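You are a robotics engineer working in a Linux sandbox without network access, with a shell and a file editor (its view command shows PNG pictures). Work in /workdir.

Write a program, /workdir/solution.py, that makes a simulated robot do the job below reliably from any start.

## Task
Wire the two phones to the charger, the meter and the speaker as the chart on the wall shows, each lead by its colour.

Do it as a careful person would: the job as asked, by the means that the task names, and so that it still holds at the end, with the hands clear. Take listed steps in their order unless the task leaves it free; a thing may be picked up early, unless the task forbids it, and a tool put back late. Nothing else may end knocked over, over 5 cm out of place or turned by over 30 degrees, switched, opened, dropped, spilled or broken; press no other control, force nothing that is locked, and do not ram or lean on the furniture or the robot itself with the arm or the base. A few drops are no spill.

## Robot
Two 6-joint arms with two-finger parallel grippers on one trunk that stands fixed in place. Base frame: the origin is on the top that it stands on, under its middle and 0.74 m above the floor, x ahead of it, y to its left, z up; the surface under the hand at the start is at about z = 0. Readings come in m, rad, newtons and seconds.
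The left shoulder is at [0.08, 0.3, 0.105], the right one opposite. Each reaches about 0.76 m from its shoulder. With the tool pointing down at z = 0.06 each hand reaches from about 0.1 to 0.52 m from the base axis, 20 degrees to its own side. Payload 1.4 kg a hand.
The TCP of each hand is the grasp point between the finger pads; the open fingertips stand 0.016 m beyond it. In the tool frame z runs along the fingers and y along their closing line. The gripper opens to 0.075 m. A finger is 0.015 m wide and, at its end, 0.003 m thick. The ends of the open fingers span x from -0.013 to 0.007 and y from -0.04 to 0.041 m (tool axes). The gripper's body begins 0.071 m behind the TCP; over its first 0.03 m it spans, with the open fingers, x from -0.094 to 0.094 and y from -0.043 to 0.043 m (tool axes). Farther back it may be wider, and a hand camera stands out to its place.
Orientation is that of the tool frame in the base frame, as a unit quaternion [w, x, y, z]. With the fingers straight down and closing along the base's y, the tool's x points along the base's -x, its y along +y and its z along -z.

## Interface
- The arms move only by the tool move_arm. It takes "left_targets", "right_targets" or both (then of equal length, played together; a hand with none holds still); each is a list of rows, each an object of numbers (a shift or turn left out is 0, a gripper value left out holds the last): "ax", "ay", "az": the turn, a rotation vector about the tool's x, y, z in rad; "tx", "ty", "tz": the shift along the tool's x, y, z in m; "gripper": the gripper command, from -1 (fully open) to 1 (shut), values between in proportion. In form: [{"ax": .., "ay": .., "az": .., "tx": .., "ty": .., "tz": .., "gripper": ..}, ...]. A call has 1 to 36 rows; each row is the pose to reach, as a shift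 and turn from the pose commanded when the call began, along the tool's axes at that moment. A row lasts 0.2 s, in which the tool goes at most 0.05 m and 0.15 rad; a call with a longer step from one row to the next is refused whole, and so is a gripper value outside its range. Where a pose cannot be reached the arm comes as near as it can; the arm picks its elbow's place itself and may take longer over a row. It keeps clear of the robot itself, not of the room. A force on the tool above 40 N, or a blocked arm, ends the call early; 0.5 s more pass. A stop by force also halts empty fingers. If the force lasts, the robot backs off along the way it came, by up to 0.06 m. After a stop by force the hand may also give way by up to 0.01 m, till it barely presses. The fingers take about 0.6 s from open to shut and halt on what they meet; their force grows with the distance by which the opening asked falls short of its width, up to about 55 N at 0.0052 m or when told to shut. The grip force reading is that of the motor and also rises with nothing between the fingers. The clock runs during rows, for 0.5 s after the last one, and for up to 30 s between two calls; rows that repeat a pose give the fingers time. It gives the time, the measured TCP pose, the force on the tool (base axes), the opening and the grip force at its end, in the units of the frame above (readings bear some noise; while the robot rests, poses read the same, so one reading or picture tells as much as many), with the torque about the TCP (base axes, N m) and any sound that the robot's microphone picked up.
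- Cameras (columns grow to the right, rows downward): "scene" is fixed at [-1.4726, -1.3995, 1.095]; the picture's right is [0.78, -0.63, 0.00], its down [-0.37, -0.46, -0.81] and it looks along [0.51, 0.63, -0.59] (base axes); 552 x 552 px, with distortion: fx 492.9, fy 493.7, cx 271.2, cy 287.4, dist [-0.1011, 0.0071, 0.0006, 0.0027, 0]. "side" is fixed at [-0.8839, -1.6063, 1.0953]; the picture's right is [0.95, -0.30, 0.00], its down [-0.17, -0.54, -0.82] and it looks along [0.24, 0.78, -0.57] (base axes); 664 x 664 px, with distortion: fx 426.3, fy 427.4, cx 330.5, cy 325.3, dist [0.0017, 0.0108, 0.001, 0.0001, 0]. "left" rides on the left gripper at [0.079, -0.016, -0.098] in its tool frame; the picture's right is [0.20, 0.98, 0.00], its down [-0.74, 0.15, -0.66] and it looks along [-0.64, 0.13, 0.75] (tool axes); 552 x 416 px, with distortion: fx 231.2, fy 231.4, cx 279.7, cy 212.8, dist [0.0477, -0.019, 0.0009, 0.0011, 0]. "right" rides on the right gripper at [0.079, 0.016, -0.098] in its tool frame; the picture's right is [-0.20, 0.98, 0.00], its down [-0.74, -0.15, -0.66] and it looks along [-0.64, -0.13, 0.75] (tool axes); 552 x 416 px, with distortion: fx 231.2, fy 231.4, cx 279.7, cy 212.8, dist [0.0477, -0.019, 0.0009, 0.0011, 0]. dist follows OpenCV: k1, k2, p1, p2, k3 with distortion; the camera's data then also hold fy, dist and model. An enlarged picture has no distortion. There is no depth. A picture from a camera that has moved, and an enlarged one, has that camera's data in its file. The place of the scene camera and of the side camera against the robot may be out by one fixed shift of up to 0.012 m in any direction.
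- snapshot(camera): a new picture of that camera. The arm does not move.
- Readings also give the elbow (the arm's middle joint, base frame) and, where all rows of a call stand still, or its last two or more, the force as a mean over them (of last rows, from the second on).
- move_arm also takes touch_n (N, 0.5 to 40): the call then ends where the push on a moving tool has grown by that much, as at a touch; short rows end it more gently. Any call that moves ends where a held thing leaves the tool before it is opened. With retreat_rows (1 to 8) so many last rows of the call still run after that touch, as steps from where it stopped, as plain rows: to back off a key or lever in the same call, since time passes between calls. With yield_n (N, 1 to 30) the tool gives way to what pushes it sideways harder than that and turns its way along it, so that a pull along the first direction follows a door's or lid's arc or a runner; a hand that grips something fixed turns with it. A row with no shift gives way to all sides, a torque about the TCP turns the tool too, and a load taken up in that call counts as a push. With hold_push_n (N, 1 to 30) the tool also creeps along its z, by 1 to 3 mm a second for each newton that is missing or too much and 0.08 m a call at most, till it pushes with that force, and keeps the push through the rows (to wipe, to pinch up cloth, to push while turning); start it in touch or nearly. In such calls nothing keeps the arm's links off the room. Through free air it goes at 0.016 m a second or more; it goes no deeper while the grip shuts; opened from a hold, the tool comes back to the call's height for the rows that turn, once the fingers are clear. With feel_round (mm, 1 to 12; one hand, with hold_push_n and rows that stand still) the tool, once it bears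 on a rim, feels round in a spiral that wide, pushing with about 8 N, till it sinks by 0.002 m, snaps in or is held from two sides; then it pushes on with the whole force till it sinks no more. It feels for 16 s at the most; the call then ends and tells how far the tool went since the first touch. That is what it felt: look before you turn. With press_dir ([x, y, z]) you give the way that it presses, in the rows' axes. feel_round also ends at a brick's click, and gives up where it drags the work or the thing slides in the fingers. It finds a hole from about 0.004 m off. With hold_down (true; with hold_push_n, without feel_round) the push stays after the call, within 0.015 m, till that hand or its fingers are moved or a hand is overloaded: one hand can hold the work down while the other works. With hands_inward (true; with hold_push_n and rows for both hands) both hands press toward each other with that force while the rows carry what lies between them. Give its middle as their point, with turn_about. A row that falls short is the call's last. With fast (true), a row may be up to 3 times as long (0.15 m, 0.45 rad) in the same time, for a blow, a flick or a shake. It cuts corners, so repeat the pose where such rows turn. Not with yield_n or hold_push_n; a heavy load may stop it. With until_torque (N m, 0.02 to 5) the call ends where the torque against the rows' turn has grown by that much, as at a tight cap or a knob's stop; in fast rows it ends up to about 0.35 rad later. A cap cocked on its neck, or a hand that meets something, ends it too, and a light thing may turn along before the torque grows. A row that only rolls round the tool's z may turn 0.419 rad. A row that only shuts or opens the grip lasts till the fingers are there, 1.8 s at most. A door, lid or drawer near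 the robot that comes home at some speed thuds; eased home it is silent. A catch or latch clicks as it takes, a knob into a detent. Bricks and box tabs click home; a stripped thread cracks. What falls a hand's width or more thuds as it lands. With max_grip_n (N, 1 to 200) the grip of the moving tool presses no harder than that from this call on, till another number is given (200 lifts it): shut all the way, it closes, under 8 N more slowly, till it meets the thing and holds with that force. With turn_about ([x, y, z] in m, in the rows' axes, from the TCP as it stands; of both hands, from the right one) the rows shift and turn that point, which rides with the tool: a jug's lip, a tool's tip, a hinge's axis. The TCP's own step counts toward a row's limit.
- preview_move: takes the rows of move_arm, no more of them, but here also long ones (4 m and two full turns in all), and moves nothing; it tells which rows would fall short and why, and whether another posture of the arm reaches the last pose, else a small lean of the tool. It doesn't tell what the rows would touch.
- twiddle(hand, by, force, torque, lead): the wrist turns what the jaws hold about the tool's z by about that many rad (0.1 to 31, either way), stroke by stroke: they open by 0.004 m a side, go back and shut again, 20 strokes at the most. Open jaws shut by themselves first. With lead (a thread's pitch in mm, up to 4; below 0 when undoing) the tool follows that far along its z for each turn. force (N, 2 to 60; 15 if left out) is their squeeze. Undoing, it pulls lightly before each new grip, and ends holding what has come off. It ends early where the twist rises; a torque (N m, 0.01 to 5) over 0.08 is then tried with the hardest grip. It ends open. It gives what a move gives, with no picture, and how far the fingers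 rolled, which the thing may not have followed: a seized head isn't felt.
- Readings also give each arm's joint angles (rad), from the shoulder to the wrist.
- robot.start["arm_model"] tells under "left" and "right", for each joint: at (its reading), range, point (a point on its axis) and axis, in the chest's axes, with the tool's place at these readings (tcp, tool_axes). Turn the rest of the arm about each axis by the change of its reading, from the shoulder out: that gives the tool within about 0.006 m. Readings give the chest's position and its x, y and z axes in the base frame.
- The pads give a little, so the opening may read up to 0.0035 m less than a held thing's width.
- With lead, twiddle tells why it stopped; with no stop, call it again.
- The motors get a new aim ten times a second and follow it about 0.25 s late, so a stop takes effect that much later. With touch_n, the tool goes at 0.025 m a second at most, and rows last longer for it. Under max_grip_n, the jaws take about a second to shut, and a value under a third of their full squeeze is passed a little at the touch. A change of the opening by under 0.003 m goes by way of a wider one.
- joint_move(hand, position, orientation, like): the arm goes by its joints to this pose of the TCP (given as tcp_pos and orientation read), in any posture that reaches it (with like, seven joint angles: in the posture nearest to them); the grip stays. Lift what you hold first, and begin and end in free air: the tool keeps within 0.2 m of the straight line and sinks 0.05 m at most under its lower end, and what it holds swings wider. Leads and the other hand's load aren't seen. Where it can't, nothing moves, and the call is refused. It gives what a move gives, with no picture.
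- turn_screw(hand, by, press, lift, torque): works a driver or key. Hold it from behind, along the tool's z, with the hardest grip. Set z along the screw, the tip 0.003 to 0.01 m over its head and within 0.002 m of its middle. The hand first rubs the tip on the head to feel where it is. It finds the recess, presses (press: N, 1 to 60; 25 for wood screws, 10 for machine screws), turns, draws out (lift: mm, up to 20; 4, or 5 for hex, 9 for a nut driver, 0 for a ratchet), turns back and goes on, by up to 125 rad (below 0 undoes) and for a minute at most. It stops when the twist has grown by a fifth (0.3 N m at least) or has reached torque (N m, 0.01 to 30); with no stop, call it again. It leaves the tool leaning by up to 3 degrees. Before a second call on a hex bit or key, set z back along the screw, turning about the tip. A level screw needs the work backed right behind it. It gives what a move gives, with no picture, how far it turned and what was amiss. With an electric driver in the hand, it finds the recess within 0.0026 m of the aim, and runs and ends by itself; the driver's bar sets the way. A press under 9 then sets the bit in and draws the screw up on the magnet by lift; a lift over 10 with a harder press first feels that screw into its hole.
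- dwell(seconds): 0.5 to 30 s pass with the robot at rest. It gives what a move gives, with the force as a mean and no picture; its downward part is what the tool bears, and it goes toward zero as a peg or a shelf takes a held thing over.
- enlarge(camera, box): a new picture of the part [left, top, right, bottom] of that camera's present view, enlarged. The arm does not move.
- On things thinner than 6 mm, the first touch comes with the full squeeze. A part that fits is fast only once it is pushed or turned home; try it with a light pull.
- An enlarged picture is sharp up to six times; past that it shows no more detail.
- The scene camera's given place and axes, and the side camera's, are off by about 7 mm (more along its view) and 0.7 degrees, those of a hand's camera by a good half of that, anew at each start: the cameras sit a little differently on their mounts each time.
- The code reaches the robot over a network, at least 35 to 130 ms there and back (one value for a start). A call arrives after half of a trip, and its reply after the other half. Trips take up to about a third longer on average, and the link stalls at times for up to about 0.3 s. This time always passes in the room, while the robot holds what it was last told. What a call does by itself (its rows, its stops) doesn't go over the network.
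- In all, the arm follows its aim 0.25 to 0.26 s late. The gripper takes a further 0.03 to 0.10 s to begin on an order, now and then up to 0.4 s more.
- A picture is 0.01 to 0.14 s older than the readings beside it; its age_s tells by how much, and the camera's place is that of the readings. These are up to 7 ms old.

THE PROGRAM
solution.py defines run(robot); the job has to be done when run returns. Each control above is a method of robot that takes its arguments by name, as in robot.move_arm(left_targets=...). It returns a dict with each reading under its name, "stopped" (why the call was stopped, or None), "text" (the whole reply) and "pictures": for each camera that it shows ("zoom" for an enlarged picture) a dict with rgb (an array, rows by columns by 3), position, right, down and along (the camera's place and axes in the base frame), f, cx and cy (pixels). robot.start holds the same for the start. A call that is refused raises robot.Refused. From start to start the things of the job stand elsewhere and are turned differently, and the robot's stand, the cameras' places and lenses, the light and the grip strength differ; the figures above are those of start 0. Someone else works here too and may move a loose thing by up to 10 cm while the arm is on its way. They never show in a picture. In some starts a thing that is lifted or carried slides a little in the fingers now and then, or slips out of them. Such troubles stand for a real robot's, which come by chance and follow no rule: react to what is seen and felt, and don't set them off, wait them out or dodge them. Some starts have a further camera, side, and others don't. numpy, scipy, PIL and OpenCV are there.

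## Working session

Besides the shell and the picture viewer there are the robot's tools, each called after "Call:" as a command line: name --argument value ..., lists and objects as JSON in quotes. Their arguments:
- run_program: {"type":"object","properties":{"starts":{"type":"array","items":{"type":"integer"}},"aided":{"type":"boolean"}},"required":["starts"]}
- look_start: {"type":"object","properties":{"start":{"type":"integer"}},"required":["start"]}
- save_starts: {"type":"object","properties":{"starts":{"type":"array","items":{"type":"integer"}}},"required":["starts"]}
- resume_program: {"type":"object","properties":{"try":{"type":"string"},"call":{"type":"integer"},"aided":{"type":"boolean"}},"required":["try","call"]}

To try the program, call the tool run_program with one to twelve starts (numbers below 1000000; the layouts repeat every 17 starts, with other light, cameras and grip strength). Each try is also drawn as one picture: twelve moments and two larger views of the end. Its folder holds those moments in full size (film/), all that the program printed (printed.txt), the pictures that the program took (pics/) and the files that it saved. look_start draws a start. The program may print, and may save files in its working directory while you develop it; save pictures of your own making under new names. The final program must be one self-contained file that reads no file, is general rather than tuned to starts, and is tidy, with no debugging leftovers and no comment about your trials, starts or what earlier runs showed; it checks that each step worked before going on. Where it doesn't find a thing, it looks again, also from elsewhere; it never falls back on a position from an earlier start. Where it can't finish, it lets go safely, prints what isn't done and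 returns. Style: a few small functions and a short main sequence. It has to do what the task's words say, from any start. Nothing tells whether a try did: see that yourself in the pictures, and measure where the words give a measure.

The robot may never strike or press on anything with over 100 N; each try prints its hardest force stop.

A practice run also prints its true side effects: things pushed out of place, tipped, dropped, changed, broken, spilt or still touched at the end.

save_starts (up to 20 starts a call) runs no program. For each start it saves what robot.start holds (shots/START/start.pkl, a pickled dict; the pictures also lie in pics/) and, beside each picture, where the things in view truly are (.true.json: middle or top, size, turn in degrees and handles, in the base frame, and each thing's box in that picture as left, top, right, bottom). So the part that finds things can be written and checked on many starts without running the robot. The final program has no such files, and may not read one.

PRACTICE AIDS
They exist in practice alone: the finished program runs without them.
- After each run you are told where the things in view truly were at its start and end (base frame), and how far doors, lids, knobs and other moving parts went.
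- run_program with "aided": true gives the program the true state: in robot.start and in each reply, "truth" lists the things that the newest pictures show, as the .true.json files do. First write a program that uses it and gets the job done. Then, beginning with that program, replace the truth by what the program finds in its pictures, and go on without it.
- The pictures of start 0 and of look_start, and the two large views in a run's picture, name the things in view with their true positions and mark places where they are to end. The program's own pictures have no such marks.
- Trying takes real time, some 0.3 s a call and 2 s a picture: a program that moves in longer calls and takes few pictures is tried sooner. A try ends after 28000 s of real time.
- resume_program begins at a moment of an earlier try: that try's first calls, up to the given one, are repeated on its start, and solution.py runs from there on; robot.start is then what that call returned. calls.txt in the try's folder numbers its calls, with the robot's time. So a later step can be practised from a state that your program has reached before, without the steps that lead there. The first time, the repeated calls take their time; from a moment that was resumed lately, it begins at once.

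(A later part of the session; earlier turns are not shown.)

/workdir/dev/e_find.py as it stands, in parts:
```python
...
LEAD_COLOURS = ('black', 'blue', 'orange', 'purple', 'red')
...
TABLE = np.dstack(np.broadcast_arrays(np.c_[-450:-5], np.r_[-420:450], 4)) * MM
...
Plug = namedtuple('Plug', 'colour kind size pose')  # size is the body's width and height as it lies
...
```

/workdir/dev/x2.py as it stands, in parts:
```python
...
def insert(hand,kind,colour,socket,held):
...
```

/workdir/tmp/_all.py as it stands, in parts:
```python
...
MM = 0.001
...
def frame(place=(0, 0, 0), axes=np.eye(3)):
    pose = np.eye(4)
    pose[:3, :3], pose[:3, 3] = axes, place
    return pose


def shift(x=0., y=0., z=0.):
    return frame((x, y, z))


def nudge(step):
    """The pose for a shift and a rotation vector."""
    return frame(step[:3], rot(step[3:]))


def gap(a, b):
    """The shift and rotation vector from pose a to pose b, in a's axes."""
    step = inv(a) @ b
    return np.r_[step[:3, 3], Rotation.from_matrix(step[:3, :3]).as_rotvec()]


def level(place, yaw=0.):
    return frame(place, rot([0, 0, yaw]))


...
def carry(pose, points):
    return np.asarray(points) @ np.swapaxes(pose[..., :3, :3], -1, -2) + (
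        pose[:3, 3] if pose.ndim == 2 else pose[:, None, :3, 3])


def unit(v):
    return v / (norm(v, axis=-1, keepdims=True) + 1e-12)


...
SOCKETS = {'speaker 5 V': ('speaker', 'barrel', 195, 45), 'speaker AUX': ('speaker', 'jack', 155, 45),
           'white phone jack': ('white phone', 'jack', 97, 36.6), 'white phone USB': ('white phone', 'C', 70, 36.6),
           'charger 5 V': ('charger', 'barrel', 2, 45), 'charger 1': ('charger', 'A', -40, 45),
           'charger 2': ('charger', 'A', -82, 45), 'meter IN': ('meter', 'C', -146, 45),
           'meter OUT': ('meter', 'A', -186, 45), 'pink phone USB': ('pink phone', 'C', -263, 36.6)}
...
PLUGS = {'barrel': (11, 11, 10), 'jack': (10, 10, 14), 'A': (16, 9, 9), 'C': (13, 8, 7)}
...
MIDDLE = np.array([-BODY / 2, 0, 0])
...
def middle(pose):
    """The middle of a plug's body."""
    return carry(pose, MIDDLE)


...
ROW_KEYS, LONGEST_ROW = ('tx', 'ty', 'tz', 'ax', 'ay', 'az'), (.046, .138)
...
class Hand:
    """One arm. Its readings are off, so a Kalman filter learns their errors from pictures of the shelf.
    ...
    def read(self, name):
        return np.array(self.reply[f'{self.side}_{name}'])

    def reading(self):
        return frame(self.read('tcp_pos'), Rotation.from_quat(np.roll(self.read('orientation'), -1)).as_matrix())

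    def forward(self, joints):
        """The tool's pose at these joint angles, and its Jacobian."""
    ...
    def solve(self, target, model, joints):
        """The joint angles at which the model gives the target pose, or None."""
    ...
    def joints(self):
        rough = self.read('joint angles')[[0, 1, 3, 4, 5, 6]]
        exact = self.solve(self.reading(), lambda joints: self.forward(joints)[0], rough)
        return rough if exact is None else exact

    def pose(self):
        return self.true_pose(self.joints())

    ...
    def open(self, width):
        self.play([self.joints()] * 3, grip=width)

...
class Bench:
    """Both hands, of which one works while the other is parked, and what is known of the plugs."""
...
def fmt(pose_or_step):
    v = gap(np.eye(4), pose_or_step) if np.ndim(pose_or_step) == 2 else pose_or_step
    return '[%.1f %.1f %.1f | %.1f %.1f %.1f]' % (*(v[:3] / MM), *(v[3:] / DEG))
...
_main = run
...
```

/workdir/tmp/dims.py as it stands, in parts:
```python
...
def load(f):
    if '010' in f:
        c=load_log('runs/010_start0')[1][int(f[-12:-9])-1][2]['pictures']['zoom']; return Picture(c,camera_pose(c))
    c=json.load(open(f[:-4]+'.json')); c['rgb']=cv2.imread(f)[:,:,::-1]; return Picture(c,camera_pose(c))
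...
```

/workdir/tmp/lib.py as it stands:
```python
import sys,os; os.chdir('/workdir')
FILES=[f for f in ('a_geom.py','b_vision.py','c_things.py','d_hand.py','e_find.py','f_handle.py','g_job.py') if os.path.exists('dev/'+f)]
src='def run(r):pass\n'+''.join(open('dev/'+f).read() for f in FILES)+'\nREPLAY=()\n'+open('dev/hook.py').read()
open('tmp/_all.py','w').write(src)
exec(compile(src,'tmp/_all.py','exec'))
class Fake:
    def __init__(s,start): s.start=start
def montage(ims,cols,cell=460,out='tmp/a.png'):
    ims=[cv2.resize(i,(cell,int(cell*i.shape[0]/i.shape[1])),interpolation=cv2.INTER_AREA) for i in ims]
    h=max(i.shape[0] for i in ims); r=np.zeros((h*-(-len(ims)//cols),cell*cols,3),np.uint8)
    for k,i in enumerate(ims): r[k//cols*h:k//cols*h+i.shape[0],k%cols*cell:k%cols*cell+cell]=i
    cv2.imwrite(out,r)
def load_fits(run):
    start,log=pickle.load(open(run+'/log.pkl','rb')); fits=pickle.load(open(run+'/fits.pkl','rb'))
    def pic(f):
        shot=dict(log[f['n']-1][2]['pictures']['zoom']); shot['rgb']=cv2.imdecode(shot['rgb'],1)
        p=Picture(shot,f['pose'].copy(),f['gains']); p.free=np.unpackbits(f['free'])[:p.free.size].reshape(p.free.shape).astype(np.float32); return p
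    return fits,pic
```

```bash
cd /workdir && cat > tmp/mock.py <<'E'
exec(open('/workdir/tmp/lib.py').read())
import json,glob
VERB=len(sys.argv)>1
def layout(s):
    things={}
    for f in glob.glob(f'shots/{s}/pics/*.true.json'):
        for t in json.load(open(f))['things']: things[(t['name'],tuple(t['centre']))]=t
    ref={'test speaker':(.035,.175),'charge meter':(.03,-.166),'pink phone':(.067,-.263),'bench charger':(.045,-.04)}
    o=[np.array(t['centre'][:2])-ref[t['name']] for t in things.values() if t['name'] in ref][0]
    P={}
    for c in LEAD_COLOURS:
        L=[t for t in things.values() if t['name']==c+' lead']
        if L:
            k=np.array(L[0]['corners'])[:,:2]-o; k=k[np.argsort(k[:,0])]; d=unit(k[2:].mean(0)-k[:2].mean(0)); m=k[2:].mean(0)+.022*d
            n=np.array([-d[1],d[0]]); P[c]=[level([*(m+sg*.027*n),.005],np.arctan2(d[1],d[0]))@frame(-MIDDLE) for sg in (1,-1)]
        else:
            y={'blue':-.265,'orange':.08}[c]; P[c]=[level([-.12,y+sg*.027,.005]) for sg in (1,-1)]
    return o,P
COL=dict(zip(SOCKETS,('red','black','black','blue','red','blue','orange','orange','purple','purple')))
class Mock:
    Refused=KeyError
    def __init__(s,start): s.start=start; s.r=dict(start); s.t=0; s.calls=0; s.pics=0; s.lim=9
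    def move_arm(s,max_grip_n=None,**k):
        (key,rows),=k.items(); side=key.split('_')[0]; h=H[side]; assert 1<=len(rows)<=36
        base=h.reading(); last=np.eye(4); q=h.joints()
        for r in rows:
            p=nudge(np.array([r[k] for k in ROW_KEYS])); g=gap(last,p); assert norm(g[:3])<.05 and norm(g[3:])<.15,g; last=p
            q=h.solve(base@p,lambda j:h.forward(j)[0],q); s.lim=min(s.lim,*(q-h.limits[:,0]),*(h.limits[:,1]-q))
            if 'gripper' in r: s.r[side+'_width']=(1-r['gripper'])/2*.075 or W['size'][0]*MM-.0005
        p=base@last; s.r=dict(s.r); s.r[side+'_tcp_pos']=p[:3,3]; s.r[side+'_orientation']=np.roll(Rotation.from_matrix(p[:3,:3]).as_quat(),1)
        s.r[side+'_joint angles']=np.insert(q,2,0); s.t+=.2*len(rows)+.7; s.r['clock']=round(s.t); s.r['stopped']=None; s.calls+=1
        return s.r
class Pic:
    def __init__(s,pose): s.pose=pose; s.free=np.zeros((4,4),np.float32); s.hsv=np.zeros((4,4,3),np.float32)
    def cover(s,*a): pass
    def pixels(s,p): return p[...,:2]*0
    def match(s,*a): return [1]
def look(s,*a): R.pics+=1; return Pic(s.pose()@s.eye)
Hand.look=look; Hand.hide_fingers=lambda s,p,*a:p; Hand.calibrate_eye=lambda s:None
see_shelf=lambda h,p:True; show=lambda *a:None; chart_colours=lambda p:tuple(COL.values())
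LOG=[]
def say(*a):
    if a[0] in('MOVE','PUT','ORDER'): LOG.append(a)
    if VERB and a[0] in('MOVE','PUT','ORDER','SEATED'): print(*a)
def spot_plugs(p,c): return [(1,W[n]) for n in SOCKETS if COL[n]==c and n not in B.seated]
def examine(p,c,kinds,near):
    n=min((n for n in SOCKETS if COL[n]==c),key=lambda n:norm(middle(W[n])-near)); k=SOCKETS[n][1]; return Plug(c,k,PLUGS[k][:2],W[n])
def fit(shape,pics,prior,*a): return prior,None,1.
_push=push
def push(bench,tip,seat,pose):
    def loc(*a):
        bench.hand.heard='snap' if np.random.rand()<.3 else ''; p=bench.hand.look(); p.pose=shift(.004)@p.pose; return p,True
    bench.locate=loc; ok=_push(bench,tip,seat,pose); del bench.locate; return ok
_mp=move_plug
def move_plug(bench,lead,socket,plug,*a):
    W['size']=plug.size
    bench.clutter[:]=0
    for n in SOCKETS:
        if n not in bench.seated:
            a_,b_=[tuple(((carry(W[n],[x,0,0])[:2]-TABLE[0,0,:2])/MM).astype(int)[::-1].tolist()) for x in (.01,-.17)]
            cv2.line(bench.clutter,a_,b_,1,4); cv2.line(bench.clutter,a_,tuple(((carry(W[n],[-.03,0,0])[:2]-TABLE[0,0,:2])/MM).astype(int)[::-1].tolist()),1,12)
    _mp(bench,lead,socket,plug,*a); W[socket]=level(bench.places[socket])@frame(-MIDDLE)
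_B=Bench.__init__
def init(s,robot):
    global H,B; _B(s,robot); H={h.side:h for h in s.hands}; B=s
    for h in s.hands: h.errors[18:20]=O
Bench.__init__=init
for s in map(int,sys.argv[1:] or range(17)):
    O,P=layout(s); W={}
    for c in P:
        for n,p in zip([n for n in SOCKETS if COL[n]==c],P[c]): W[n]=p
    R=Mock(pickle.load(open(f'shots/{s}/start.pkl','rb'))); LOG.clear(); t=time.time(); _main(R)
    print(s,'t',round(R.t),'calls',R.calls,'pics',R.pics,'lim %.2f'%R.lim,'cpu %.0f'%(time.time()-t),' '.join((a[1][:3]+('' if a[5] else '>')+a[6][0]) if a[0]=='MOVE' else '(%d,%d,%d)'%(a[1][0],a[1][1],a[2]) if a[0]=='PUT' else '' for a in LOG))
E
python3 tmp/mock.py 2>&1 | grep -v "All five"
```

```text
Trying again: a place is out of reach
Giving up: a place is out of reach
Not plugged in: speaker 5 V, speaker AUX, white phone jack, white phone USB, charger 5 V, charger 1, charger 2, meter IN, meter OUT
0 t 99 calls 50 pics 39 lim 0.14 cpu 3  blu>r (-210,-200,0) purr
1 t 393 calls 209 pics 142 lim 0.09 cpu 14  blu>r (-210,-270,0) purr purr oral oral blal blal redl redl blu>l (-210,-70,0) blu>r (-210,-110,0) blul blul
2 t 424 calls 234 pics 155 lim 0.08 cpu 15  blu>r (-160,-320,0) blu>r (-210,-250,0) purr purr red>l (-210,-100,0) oral oral blal blal red>l (-210,170,0) redl redl blu>l (-210,-50,0) blu>l (-210,-90,0) blul blul
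Trying again: a place is out of reach
Trying again: a place is out of reach
Giving up: a place is out of reach
Not plugged in: charger 1
3 t 389 calls 215 pics 144 lim 0.02 cpu 13  blu>r (-140,-300,0) blu>r (-220,-200,0) purr purr oral (-100,-150,0) oral oral blal blal redl redl blu>l (-100,-40,0) blu>r (-210,-70,0) blur
Trying again: a place is out of reach
4 t 492 calls 267 pics 179 lim 0.07 cpu 14  blu>r (-210,-240,0) purr purr red>l (-170,-40,0) blu>r (-210,-180,0) oral oral (-100,-80,0) oral blal blal red>l (-100,190,0) redl redl blu>l (-100,-40,0) blu>r (-210,-70,0) blur blur
Trying again: a place is out of reach
Trying again: a place is out of reach
Giving up: a place is out of reach
Not plugged in: white phone USB, charger 1
5 t 403 calls 228 pics 155 lim 0.14 cpu 12  blu>r (-170,-300,0) blu>r (-210,-240,0) purr purr red>r (-80,-40,0) orar oral blal blal redl redl (-100,0,0) redl blu>r (-100,-40,0) blu>r (-210,-70,0) blur (-210,70,0)
Trying again: a place is out of reach
6 t 490 calls 265 pics 175 lim 0.07 cpu 14  blu>r (-80,-320,0) blu>r (-210,-260,0) purr purr red>l (-210,-160,0) oral oral (-100,-80,0) oral blal blal red>l (-100,60,0) redl redl blu>l (-210,-80,0) blu>r (-210,-120,0) blul blul
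Trying again: a place is out of reach
Trying again: a place is out of reach
7 t 496 calls 273 pics 183 lim 0.11 cpu 18  blu>r (-210,-260,0) purr purr red>l (-210,-170,0) oral oral (-100,-80,0) oral blal blal red>l (-100,60,0) redl redl (-100,190,0) redl blu>l (-100,-40,0) blu>l (-210,-70,0) blul blul
Trying again: a place is out of reach
Trying again: a place is out of reach
Trying again: a place is out of reach
Trying again: a place is out of reach
8 t 591 calls 326 pics 217 lim 0.10 cpu 22  blu>r (-210,-280,0) purr (-100,-260,0) purr (-100,-260,0) purr purr (-100,-190,0) purr red>r (-210,-140,0) oral oral blal blal red>l (-210,130,0) redl (-100,0,0) redl redl blu>r (-210,-130,0) blu>r (-210,-170,0) blu>l (-210,70,0) blul blul
Trying again: a place is out of reach
Trying again: a place is out of reach
9 t 480 calls 256 pics 174 lim 0.12 cpu 17  blu>r (-210,-210,0) purr purr oral (-100,-150,0) oral oral blal blal (-100,160,0) blal redl redl blu>l (-100,-40,0) blu>r (-210,-70,0) blul blul
Trying again: a place is out of reach
10 t 448 calls 245 pics 169 lim 0.04 cpu 17  blu>r (-170,-310,0) blu>r (-210,-240,0) purr purr oral oral blal blal redl redl blu>l (-100,-40,0) blu>l (-210,-70,0) blul (-210,70,0) blul blul
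Trying again: a place is out of reach
11 t 439 calls 241 pics 161 lim 0.02 cpu 18  blu>r (-210,-250,0) purr purr red>l (-210,-150,0) oral oral (-100,-80,0) oral blal blal red>l (-210,120,0) redl redl blu>l (-100,-40,0) blu>l (-210,-70,0) blul blul
Trying again: a place is out of reach
12 t 406 calls 223 pics 152 lim 0.09 cpu 16  purr purr (-100,-190,0) purr ora>l (-100,-150,0) oral oral blal blal redl redl blu>l (-100,-40,0) blu>l (-210,-70,0) blul blul
Trying again: a place is out of reach
Trying again: a place is out of reach
Trying again: a place is out of reach
Trying again: a place is out of reach
Trying again: a place is out of reach
Trying again: a place is out of reach
Trying again: a place is out of reach
Trying again: a place is out of reach
Trying again: a place is out of reach
Trying again: a place is out of reach
Trying again: a place is out of reach
Trying again: a place is out of reach
Not plugged in: white phone USB, charger 1
13 t 505 calls 272 pics 183 lim 0.11 cpu 25  blu>r (-210,-240,0) purr purr (-100,-190,0) purr red>r (-210,-100,0) oral (-100,-150,0) oral oral blal blal red>l (-210,170,0) redl redl blu>l blu>l blu>l blu>l blu>l blu>l blu>l blu>l blu>l blu>l
Trying again: a place is out of reach
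Giving up: a place is out of reach
Not plugged in: speaker 5 V, speaker AUX, white phone jack, white phone USB, charger 5 V, charger 1, charger 2
14 t 159 calls 86 pics 60 lim 0.20 cpu 6  blu>r (-150,-300,0) blu>r (-210,-230,0) purr purr oral
Trying again: a place is out of reach
Trying again: a place is out of reach
15 t 489 calls 268 pics 178 lim 0.10 cpu 15  blu>r (-220,-270,0) purr purr red>r (-210,-100,0) orar oral blal (-100,100,0) blal blal red>l (-210,170,0) redl redl blu>r (-100,-40,0) blu>r (-210,-70,0) blur blur (-100,-40,0) blur
Trying again: a place is out of reach
Giving up: a place is out of reach
Not plugged in: white phone USB
16 t 389 calls 211 pics 143 lim 0.10 cpu 11  purr purr red>r (-250,-80,0) oral oral blal blal red>l (-180,190,0) redl redl blu>r (-210,-100,0) blu>r (-210,-140,0) blu>l (-210,70,0) blul
```

```bash
cd /workdir && cat > tmp/dbg.py <<'E'
import sys
src=open('/workdir/tmp/mock.py').read().replace("_B=Bench.__init__","""_r=Hand.reach
def reach(s,t,j):
    try: return _r(s,t,j)
    except Trouble:
        print('FAIL',s.side,fmt(t),j,np.abs(t[:3,:3].T@t[:3,:3]-np.eye(3)).max(),[f.name for f in traceback.extract_stack()][-5:], s.solve(t,s.true_pose,s.zero)); raise
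Hand.reach=reach
_B=Bench.__init__""")
exec(src)
E
python3 tmp/dbg.py 0 13 2>&1 | grep FAIL | head
```

```text
FAIL left [278.4 155.0 57.5 | 0.0 140.0 0.0] [0.24 1.07 0.52 0.47 1.8  0.21] 6.661338147750939e-16 ['plug_in', 'push', 'push', 'press', 'reach'] None
FAIL left [71.8 -146.0 58.5 | 0.0 140.0 -0.0] [0.8  1.04 0.59 0.87 2.14 0.7 ] 4.440892098500626e-16 ['plug_in', 'push', 'push', 'press', 'reach'] None
FAIL left [51.5 -146.0 58.5 | 0.0 140.0 -0.0] [0.83 0.95 0.75 0.81 2.16 0.73] 3.7668793448577845e-16 ['plug_in', 'push', 'push', 'press', 'reach'] None
FAIL left [51.5 -146.0 58.5 | 0.0 140.0 -0.0] [0.83 0.95 0.75 0.81 2.16 0.73] 4.440892098500626e-16 ['plug_in', 'push', 'push', 'press', 'reach'] None
FAIL left [282.1 155.0 57.5 | 0.0 140.0 0.0] [0.16 0.99 0.67 0.38 1.72 0.14] 6.661338147750939e-16 ['plug_in', 'push', 'push', 'press', 'reach'] None
FAIL left [287.5 195.0 56.9 | 0.0 140.0 0.0] [0.09 0.99 0.68 0.37 1.66 0.08] 2.220446049250313e-16 ['plug_in', 'push', 'push', 'press', 'reach'] None
FAIL left [-220.4 -240.0 95.0 | 0.0 140.0 0.0] [1.33 0.78 0.88 1.28 2.23 1.26] 3.3306690738754696e-16 ['move_plug', 'pick', 'travel', 'go', 'reach'] None
FAIL left [-220.4 -240.0 95.0 | -0.0 140.0 -0.0] [1.33 0.78 0.88 1.28 2.23 1.26] 7.771561172376096e-16 ['move_plug', 'pick', 'travel', 'go', 'reach'] None
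FAIL left [-220.4 -240.0 95.0 | 0.0 140.0 -0.0] [1.33 0.78 0.88 1.28 2.23 1.26] 2.220446049250313e-16 ['move_plug', 'pick', 'travel', 'go', 'reach'] None
FAIL left [-220.4 -240.0 95.0 | 0.0 140.0 -0.0] [1.33 0.78 0.88 1.28 2.23 1.26] 2.220446049250313e-16 ['move_plug', 'pick', 'travel', 'go', 'reach'] None
```

```bash
cd /workdir && ls . dev tmp runs && wc -l dev/* solution.py
```

```text
.:
dev
dev_old1
dev_old2
pics
runs
shots
solution.py
start0
tmp

dev:
a_geom.py
b_vision.py
base.py
c_things.py
d_hand.py
e1.py
e2.py
e3.py
e4.py
e5.py
e_find.py
f_handle.py
g_job.py
geo0.py
hook.py
mk.sh
t1.py
t2.py
t3.py
t4.py
t5.py
vis0.py
x1.py
x2.py
x3.py
x4.py

runs:
002_start0
003_start0
004_start0
005_start1
005_start10
005_start11
005_start12
005_start15
005_start2
005_start6
005_start7
006_start0
007_start0
007_start6
008_start0
009_start0
010_start0
011_start0
012_start0
013_start0
013_start2

tmp:
_all.py
a.png
c1.py
cmd.py
col.py
col2.py
col3.py
col4.py
crop.py
dbg.py
dims.py
g.pkl
h1.py
h2.py
h3.py
harvest.py
kin.py
lay.py
lib.py
list.py
m0.png
m1.png
m2.png
mm.py
mock.py
mont.py
pnp.py
poses.pkl
reach.py
reach2.py
side.py
v1.py
v2.py
v3.py
v4.py
v5.py
v6.py
v7.py
v8.py
v9.py
w031.png
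w032.png
w231.png
w232.png
    80 dev/a_geom.py
   214 dev/b_vision.py
    36 dev/base.py
   101 dev/c_things.py
   219 dev/d_hand.py
    17 dev/e1.py
    16 dev/e2.py
    19 dev/e3.py
    22 dev/e4.py
    13 dev/e5.py
    95 dev/e_find.py
   276 dev/f_handle.py
   159 dev/g_job.py
    90 dev/geo0.py
    54 dev/hook.py
     3 dev/mk.sh
    11 dev/t1.py
    45 dev/t2.py
    45 dev/t3.py
    22 dev/t4.py
    25 dev/t5.py
   121 dev/vis0.py
    22 dev/x1.py
    65 dev/x2.py
    78 dev/x3.py
   102 dev/x4.py
  1199 solution.py
  3149 total
```

```bash
cd /workdir && cat dev/a_geom.py dev/b_vision.py dev/c_things.py
```

```text
"""Wire two phones, a charger, a meter and a speaker with five coloured leads, as the wall chart shows.

Poses are 4 x 4 matrices in metres. The world frame is the shelf's: x points into the devices, whose
faces lie at x = 0, and z = 0 is the table. A plug's frame sits in the middle of the front of its
body, with x along its metal tip, so that it equals the socket's frame once the plug is home.
"""
from collections import Counter, namedtuple
from itertools import groupby, permutations, product

import cv2
import numpy as np
from numpy.linalg import inv, norm
from scipy.spatial.transform import Rotation

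MM = 0.001
DEG = np.pi / 180
RNG = np.random.default_rng(0)


class Trouble(Exception):
    """A step did not work."""


# ---------------------------------------------------------------- geometry

def rot(vector):
    return cv2.Rodrigues(np.array(vector, float))[0]


def frame(place=(0, 0, 0), axes=np.eye(3)):
    pose = np.eye(4)
    pose[:3, :3], pose[:3, 3] = axes, place
    return pose


def shift(x=0., y=0., z=0.):
    return frame((x, y, z))


def nudge(step):
    """The pose for a shift and a rotation vector."""
    return frame(step[:3], rot(step[3:]))


def gap(a, b):
    """The shift and rotation vector from pose a to pose b, in a's axes."""
    step = inv(a) @ b
    return np.r_[step[:3, 3], Rotation.from_matrix(step[:3, :3]).as_rotvec()]


def level(place, yaw=0.):
    return frame(place, rot([0, 0, yaw]))


def tool(place, yaw=0., tilt=0.):
    """A tool pose whose fingers point down, and forward by tilt."""
    return level(place, yaw) @ frame(axes=rot([0, np.pi - tilt, 0]))


def heading(pose):
    """The yaw of a plug or a tool, taken from its y axis."""
    return np.arctan2(-pose[0, 1], pose[1, 1])


def carry(pose, points):
    return np.asarray(points) @ np.swapaxes(pose[..., :3, :3], -1, -2) + (
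        pose[:3, 3] if pose.ndim == 2 else pose[:, None, :3, 3])


def unit(v):
    return v / (norm(v, axis=-1, keepdims=True) + 1e-12)


def dot(a, b):
    return (a * b).sum(-1)


def grid(*axes):
    return np.stack(np.meshgrid(*axes, indexing='ij'), -1).reshape(-1, len(axes))


# ---------------------------------------------------------------- pictures

# hue and its half width in degrees, least and most saturation, most brightness
TINTS = {'red': (3, 9, .5, 2, 2), 'orange': (22, 7, .58, 2, 2), 'yellow': (48, 9, .6, 2, 2),
         'wood': (37, 8, .28, .62, 2), 'green': (122, 30, .18, .48, 2), 'pink': (342, 18, .18, .48, 2),
         'purple': (275, 22, .3, 2, 2), 'blue': (223, 14, .38, 2, 2), 'black': (0, 200, -1, .21, .3),
         'grey': (0, 200, -1, .26, 2), 'any': (0, 200, -1, 2, 2)}
TINT = {name: i for i, name in enumerate(TINTS)}
TINT_TABLE = np.array(list(TINTS.values()), np.float32)
TABLE_COLOUR = np.float32([.285, .4, .295])  # pictures are balanced so that the green table has this colour


def likeness(hsv, tint):
    """How well colours match a tint, from 0 to 1."""
    hue, width, low, high, bright = np.moveaxis(TINT_TABLE[tint], -1, 0)
    off = np.abs((hsv[..., 0] - hue + 180) % 360 - 180)
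    room = np.minimum(np.minimum(hsv[..., 1] - low, high - hsv[..., 1]), 2 * (bright - hsv[..., 2]))
    return np.clip((width - off) / 6 + .5, 0, 1) * np.clip(room / .1 + .5, 0, 1)


def peek(image, pixels):
    """The image's values at these pixels; zero outside it."""
    flat = pixels.reshape(len(pixels), -1, 2).astype(np.float32)
    return cv2.remap(image, flat, None, cv2.INTER_LINEAR).reshape(pixels.shape[:-1] + image.shape[2:])


def balance(rgb, gains):
    """Gains that give the table its standard colour; the given ones if it is hardly in view."""
    some = cv2.blur(rgb.astype(np.float32), (5, 5))[::4, ::4]
    hsv = cv2.cvtColor(some, cv2.COLOR_RGB2HSV)
    table = some[(np.abs(hsv[..., 0] - 105) < 40) & (hsv[..., 1] > .22) & (hsv[..., 2] > .6 * hsv[..., 2].mean())]
    if gains is None:
        return TABLE_COLOUR / np.median(table, 0)
    if len(table) < .1 * hsv[..., 0].size:
        return gains
    return gains * TABLE_COLOUR[1] / (gains[1] * np.median(table[:, 1]))


class Picture:
    """An undistorted picture with its camera's pose; free is 0 where the gripper covers it."""

    def __init__(self, shot, pose, gains):
        self.rgb = cv2.GaussianBlur(shot['rgb'] * gains, (0, 0), .7)
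        self.hsv = cv2.cvtColor(self.rgb, cv2.COLOR_RGB2HSV)
        self.f, self.centre, self.pose = shot['f'], np.array([shot['cx'], shot['cy']]), pose
        self.free = np.ones(self.rgb.shape[:2], np.float32)

    def project(self, points):
        """Pixels of points given in the camera's frame."""
        return self.centre + self.f * points[..., :2] / np.maximum(points[..., 2:], MM)

    def pixels(self, points):
        return self.project(carry(inv(self.pose), points))

    def cover(self, points, margin):
        """Mark the hull of these points as covered."""
        hull = cv2.convexHull(np.rint(self.pixels(points)).astype(np.int32))
        cv2.fillConvexPoly(self.free, hull, 0)
        cv2.polylines(self.free, [hull], True, 0, max(1, int(2 * margin * self.f / .12)))

    def match(self, spots, poses, blur):
        """For each pose, how well spots (x, y, z, tint, weight) show their tints."""
        total = 0
        for tint in np.unique(spots[:, 3]):
            like = cv2.GaussianBlur((likeness(self.hsv, int(tint)) - .5) * self.free, (0, 0), blur)
            some = spots[spots[:, 3] == tint]
            total = total + peek(like, self.pixels(carry(poses, some[:, :3]))) @ some[:, 4]
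        return 2 * total / np.abs(spots[:, 4]).sum()


def spots(tint, weight, xs, ys, zs):
    return grid(xs, ys, zs, [TINT[tint]], [weight])


# ---------------------------------------------------------------- fitting shapes to pictures

EDGE = np.dtype([('at', float, 3), ('n1', float, 3), ('n2', float, 3), ('radius', float),
                 ('inside', int), ('outside', int), ('weight', float), ('hole', bool)])


def box_edges(low, high, radius, inside, outside='any', step=4 * MM, keep=lambda normal: True):
    """Samples along the rounded edges of a box, each with the normals of its two faces."""
    low, high, rows = np.add(low, radius), np.subtract(high, radius), []
    for axis, s1, s2 in grid(range(3), (-1, 1), (-1, 1)):
        n1, n2 = s1 * np.eye(3)[axis - 1], s2 * np.eye(3)[axis - 2]
        count = int(round((high - low)[axis] / step)) * keep(n1 + n2)
        for i in range(count):
            at = np.where(n1 + n2 > 0, high, low)
            at[axis] = low[axis] + (i + .5) / count * (high - low)[axis]
            rows.append((at, n1, n2, radius, TINT[inside], TINT[outside], 1, False))
    return np.array(rows, EDGE)


def corner_edges(low, high, radius, inside):
    """Samples on the rounded corners of a box."""
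    rows = []
    for *signs, axis, angle in grid((-1, 1), (-1, 1), (-1, 1), range(3), (30, 60)):
        pole, side = (np.roll(v, axis) * signs for v in ([1, 0, 0], [0, np.cos(angle * DEG), np.sin(angle * DEG)]))
        at = np.where(np.greater(signs, 0), high - radius, low + radius)
        rows.append((at, pole, side, radius, TINT[inside], TINT['any'], 1, False))
    return np.array(rows, EDGE)


def patch_edges(corners, normal, inside, outside, count, hole=False):
    """Samples round a flat patch."""
    rows = []
    for a, b in zip(corners, np.roll(corners, -1, 0)):
        out = unit(np.cross(b - a, normal))
        out *= np.sign(out @ (a - corners.mean(0)))
        for t in np.linspace(0, 1, count + 2)[1:-1]:
            rows.append((a + t * (b - a), normal, unit(.01 * out - normal), 0, TINT[inside], TINT[outside],
                         1 + hole, hole))
    return np.array(rows, EDGE)


class Shape:
    """Edge samples, and boxes (low and high corner) that can hide them.

    Side faces seen at a flatter angle than glance only mirror what lies behind them, and count as unseen.
    """

    def __init__(self, edges, solids, glance=0.):
        self.edges, self.solids, self.glance = np.concatenate(edges), np.array(solids), glance

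    def outline(self, picture, pose):
        """The samples that are seen, with their points and outward normals in the camera's frame."""
        view, edges = inv(picture.pose) @ pose, self.edges
        eye = inv(view)[:3, 3]
        sight = unit(edges['at'] - eye)
        out = unit(np.cross(np.cross(edges['n1'], edges['n2']), sight))
        out *= np.sign(dot(out, edges['n1'] + edges['n2']))[:, None]
        at = edges['at'] + edges['radius'][:, None] * out
        hits = (self.solids - (at + .5 * MM * out)[:, None, None]) / (eye - at + 1e-9)[:, None, None]
        hidden = (np.maximum(hits.min(2).max(2), .005) < np.minimum(hits.max(2).min(2), 1)).any(1)
        at = carry(view, at)
        first, second = (dot(edges[n], sight) + self.glance * edges[n][:, 1] ** 2 < 0 for n in ('n1', 'n2'))
        seen = (first != second) & ~hidden & (at[:, 2] > .03)
        seen &= peek(picture.free, picture.project(at)) > .99
        return edges[seen], at[seen], out[seen] @ view[:3, :3].T


def find_edges(picture, edges, pixels, normals, reach, blur):
    """Along each normal, the three likeliest edges: their distances in pixels and their strengths."""
    steps = np.arange(-reach - 3., reach + 4) * blur
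    line = pixels[:, None] + steps[:, None] * normals[:, None]
    side = 1.5 * blur * normals[:, None, ::-1] * [1, -1]
    colour = sum(peek(picture.rgb, line + s * side) for s in (-1, 0, 1)) / 3
    hsv = cv2.cvtColor(colour, cv2.COLOR_RGB2HSV)
    inside, outside = likeness(hsv, edges['inside'][:, None]), likeness(hsv, edges['outside'][:, None])
    change = colour[:, 2:] - colour[:, :-2]
    dark, telling = edges['hole'][:, None], edges['inside'][:, None] < TINT['black']
    slope = np.where(dark, np.maximum(change.sum(2), 0) / 1.7, norm(change, axis=2))
    free = peek(picture.free, line) > .99
    gate = inside[:, :-6] * outside[:, 6:] * (1 - .9 * telling * inside[:, 6:]) * free[:, :-6] * free[:, 6:]
    peak = (slope[:, 2:-2] >= slope[:, 1:-3]) & (slope[:, 2:-2] >= slope[:, 3:-1])
    strength = np.sqrt(slope[:, 2:-2] * gate * peak / (colour[:, 3:-3].max(2) + .1))
    strength *= np.where(dark, np.sqrt(strength / (strength.max(1, keepdims=True) + 1e-9)), 1)
    i, j = np.arange(len(edges))[:, None], np.argsort(-strength, 1)[:, :3]
    before, at, after = (slope[i, j + k] for k in (1, 2, 3))
    distance = steps[3:-3][j] + blur * np.clip(.5 * (before - after) / (before - 2 * at + after - 1e-9), -.5, .5)
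    return distance, np.clip(strength[i, j] / .2 - .7, 0, 1.5)


def edge_equations(shape, picture, pose, reach):
    """Edges found near the shape's outline, and how each moves (in pixels) with a step of the pose."""
    edges, at, out = shape.outline(picture, pose)
    if len(edges) < 4:
        return None
    scale = picture.f / at[:, 2]
    blur = max(1., .17 * MM * np.median(scale))
    distance, strength = find_edges(picture, edges, picture.project(at), unit(out[:, :2]),
                                    int(np.clip(reach * np.median(scale) / blur, 2, 50)), blur)
    own = out @ (inv(picture.pose) @ pose)[:3, :3]
    rates = np.c_[own, np.cross(edges['at'], own)] * (scale / norm(out[:, :2], axis=1))[:, None]
    return distance, strength, rates, scale, .3 * edges['weight']


def fit(shape, pictures, prior, spread, reaches, start=None):
    """The shape's pose, its covariance and the share of its outline that lies on edges.

    spread is the covariance of the prior in the shape's axes; reaches are the search distances in mm.
    """
    pose, stiffness = prior if start is None else start, inv(spread)
    for reach in np.multiply(reaches, MM):
        parts = [p for p in (edge_equations(shape, picture, pose, reach) for picture in pictures) if p]
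        if not parts:
            return prior, spread, 0.
        distance, strength, rates, scale, weight = map(np.concatenate, zip(*parts))
        moved, loose = gap(prior, pose), rates / (reach * scale[:, None])
        steps = RNG.multivariate_normal(np.zeros(6), inv(stiffness + loose.T @ loose * 24 / len(rates)),
                                        48 if reach > MM else 1, method='cholesky')
        steps[0] = 0
        for share in (.4, .3, .2, .15, .1, .1, .07, .07):
            width = np.maximum(.6, reach * scale * share)[:, None]
            miss = distance - (steps @ rates.T)[..., None]
            pull = strength / (1 + (miss / width) ** 2 / 2) ** 2
            support = pull.sum(2) + .3
            pull *= weight[:, None] / width ** 2 / support[..., None]
            hessian = (rates.T * pull.sum(2)[:, None]) @ rates + stiffness
            slope = (pull * miss).sum(2) @ rates - (steps + moved) @ stiffness
            steps += np.linalg.solve(hessian, slope[..., None])[..., 0]
        best = np.argmax(np.log(support) @ weight - dot((steps + moved) @ stiffness, steps + moved) / 2)
        pose = pose @ nudge(steps[best])
    close = np.abs(miss[best]) < np.maximum(1, .15 * MM * scale)[:, None]
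    return pose, inv(hessian[best]), (close & (strength > 0)).any(1).mean()


def spread(shifts, turns, about=(0, 0, 0)):
    """The covariance of a pose that is unsure by shifts (mm) and by turns (degrees) about a point."""
    lever = np.eye(6)
    lever[:3, 3:] = np.cross(np.eye(3), about)
    return lever @ np.diag(np.r_[np.ones(3) * shifts * MM, np.ones(3) * turns * DEG] ** 2) @ lever.T


# ---------------------------------------------------------------- the things (sizes in mm)

SHELF_TOP, SHELF_FRONT, SHELF_ENDS = 30, -3.5, (-307.4, 227.7)
# y of the middle, width, depth, height, edge radius, tint
DEVICES = {'speaker': (175, 84, 70, 72, 2.8, 'grey'), 'white phone': (78, 66, 135, 15, 3.8, 'any'),
           'charger': (-40, 126, 90, 44, 3.4, 'grey'), 'meter': (-166, 84, 60, 44, 3.7, 'yellow'),
           'pink phone': (-263, 66, 135, 15, 3.8, 'pink')}
# device, kind, y, z
SOCKETS = {'speaker 5 V': ('speaker', 'barrel', 195, 45), 'speaker AUX': ('speaker', 'jack', 155, 45),
           'white phone jack': ('white phone', 'jack', 97, 36.6), 'white phone USB': ('white phone', 'C', 70, 36.6),
           'charger 5 V': ('charger', 'barrel', 2, 45), 'charger 1': ('charger', 'A', -40, 45),
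           'charger 2': ('charger', 'A', -82, 45), 'meter IN': ('meter', 'C', -146, 45),
           'meter OUT': ('meter', 'A', -186, 45), 'pink phone USB': ('pink phone', 'C', -263, 36.6)}
# half width and half height of the dark opening
OPENINGS = {'barrel': (2.7, 2.7), 'jack': (2, 2), 'A': (6.37, 2.46), 'C': (4.85, 1.8)}
# width and height of the body, length of the metal tip
PLUGS = {'barrel': (11, 11, 10), 'jack': (10, 10, 14), 'A': (16, 9, 9), 'C': (13, 8, 7)}
BODY = 26 * MM
MIDDLE = np.array([-BODY / 2, 0, 0])


def opening_edges(kind, y, z):
    wide, high = OPENINGS[kind]
    if wide == high:
        angles = np.arange(12) * np.pi / 6
        ring, count = np.c_[np.cos(angles), np.sin(angles)] / np.cos(np.pi / 12), 1
    else:
        ring, count = np.array([[-1, -1], [1, -1], [1, 1], [-1, 1]]), 4
    corners = np.c_[0 * ring[:, 0], ring * [wide, high] + [y, z]] * MM
    return patch_edges(corners, [-1, 0, 0], 'any', 'any', count, hole=True)


def device_box(name):
    y, width, depth, height = DEVICES[name][:4]
    return np.array([[0, y - width / 2, SHELF_TOP], [depth, y + width / 2, SHELF_TOP + height]]) * MM


def device_edges(name):
    """A device's openings and its outline above the cradle, or a phone's screen."""
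    (low, high), (radius, tint) = device_box(name), DEVICES[name][4:]
    parts = [opening_edges(*socket[1:]) for socket in SOCKETS.values() if socket[0] == name]
    if 'phone' in name:
        screen = grid((low[0] + 4 * MM, high[0] - 3 * MM), (low[1] + 4.1 * MM, high[1] - 4.1 * MM), [high[2]])
        return parts + [patch_edges(screen[[0, 1, 3, 2]], [0, 0, 1], 'grey', 'any', 14)]
    outline = box_edges(low, high, radius * MM, tint, keep=lambda normal: normal[2] >= 0)
    return parts + [outline[outline['at'][:, 2] > 40 * MM]]


def shelf_shape():
    board = np.array([[SHELF_FRONT, SHELF_ENDS[0], 0], [140, SHELF_ENDS[1], SHELF_TOP]]) * MM
    edges = [box_edges(*board, .3 * MM, 'wood', 'green', 5 * MM, lambda normal: normal[0] < 0 and normal[2] <= 0)]
    edges += [part for name in DEVICES for part in device_edges(name)]
    return Shape(edges, np.array([board] + [device_box(name) for name in DEVICES]) + [[1.2 * MM], [-1.2 * MM]])


def shelf_spots():
    along = np.linspace(*SHELF_ENDS, 32)[1:-1]
    parts = [spots('wood', 1, [SHELF_FRONT], along, (4, 26)), spots('green', 1, (-9, -20), along, [0]),
             spots('green', 1, [SHELF_FRONT], np.add(SHELF_ENDS, (-5, 5)), (5, 10, 15))]
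    for y, width, _, height, _, tint in DEVICES.values():
        across = y + np.linspace(-.42, .42, 6) * width
        parts.append(spots('grey' if tint == 'any' else tint, 1 + (tint in ('yellow', 'pink')), [0], across,
                           SHELF_TOP + height * np.array([.2, .55, .85])))
    return np.vstack(parts) * [MM, MM, MM, 1, 1]


def plug_box(size):
    return np.array([[-BODY, -size[0] / 2 * MM, -size[1] / 2 * MM], [0, size[0] / 2 * MM, size[1] / 2 * MM]])


def plug_shape(size, colour):
    """A plug's body. It is glossy, so its rim and any face seen at a flat angle take on other colours."""
    body, neck = plug_box(size), np.array([[-9, -2.9, -2.9], [0, 2.9, 2.9]]) * MM - [BODY, 0, 0]
    edges, black = np.r_[box_edges(*body, 2 * MM, colour, step=MM), corner_edges(*body, 2 * MM, colour)], colour == 'black'
    edges['radius'] -= (.27 if black else .1) * MM
    edges['inside'][black | (edges['at'][:, 2] > 0) & (edges['at'][:, 0] > -3 * MM)] = TINT['any']
    edges['hole'] = black
    return Shape([edges], [body + [[.8 * MM], [-.8 * MM]], neck], .2 * black)


def plug_spots(colour):
    """Points on a plug and its cable, and round it, about the middle of its body."""
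    return np.vstack([spots(colour, 1, np.linspace(-10, 10, 7), (-3.5, 0, 3.5), [0]),
                      spots(colour, 2, (-15, -19, -23, -27), [0], [0]),
                      spots(colour, -1, (-8, 0, 8), (-13, 13), [0]),
                      spots(colour, -1, (-22, -28), (-8, 8), [0]),
                      spots(colour, -1.5, (19, 23), (-3, 0, 3), [0])]) * [MM, MM, MM, 1, 1]


def middle(pose):
    """The middle of a plug's body."""
    return carry(pose, MIDDLE)


def socket_pose(name):
    return shift(0, *np.multiply(SOCKETS[name][2:], MM))


SHELF = shelf_shape()
```

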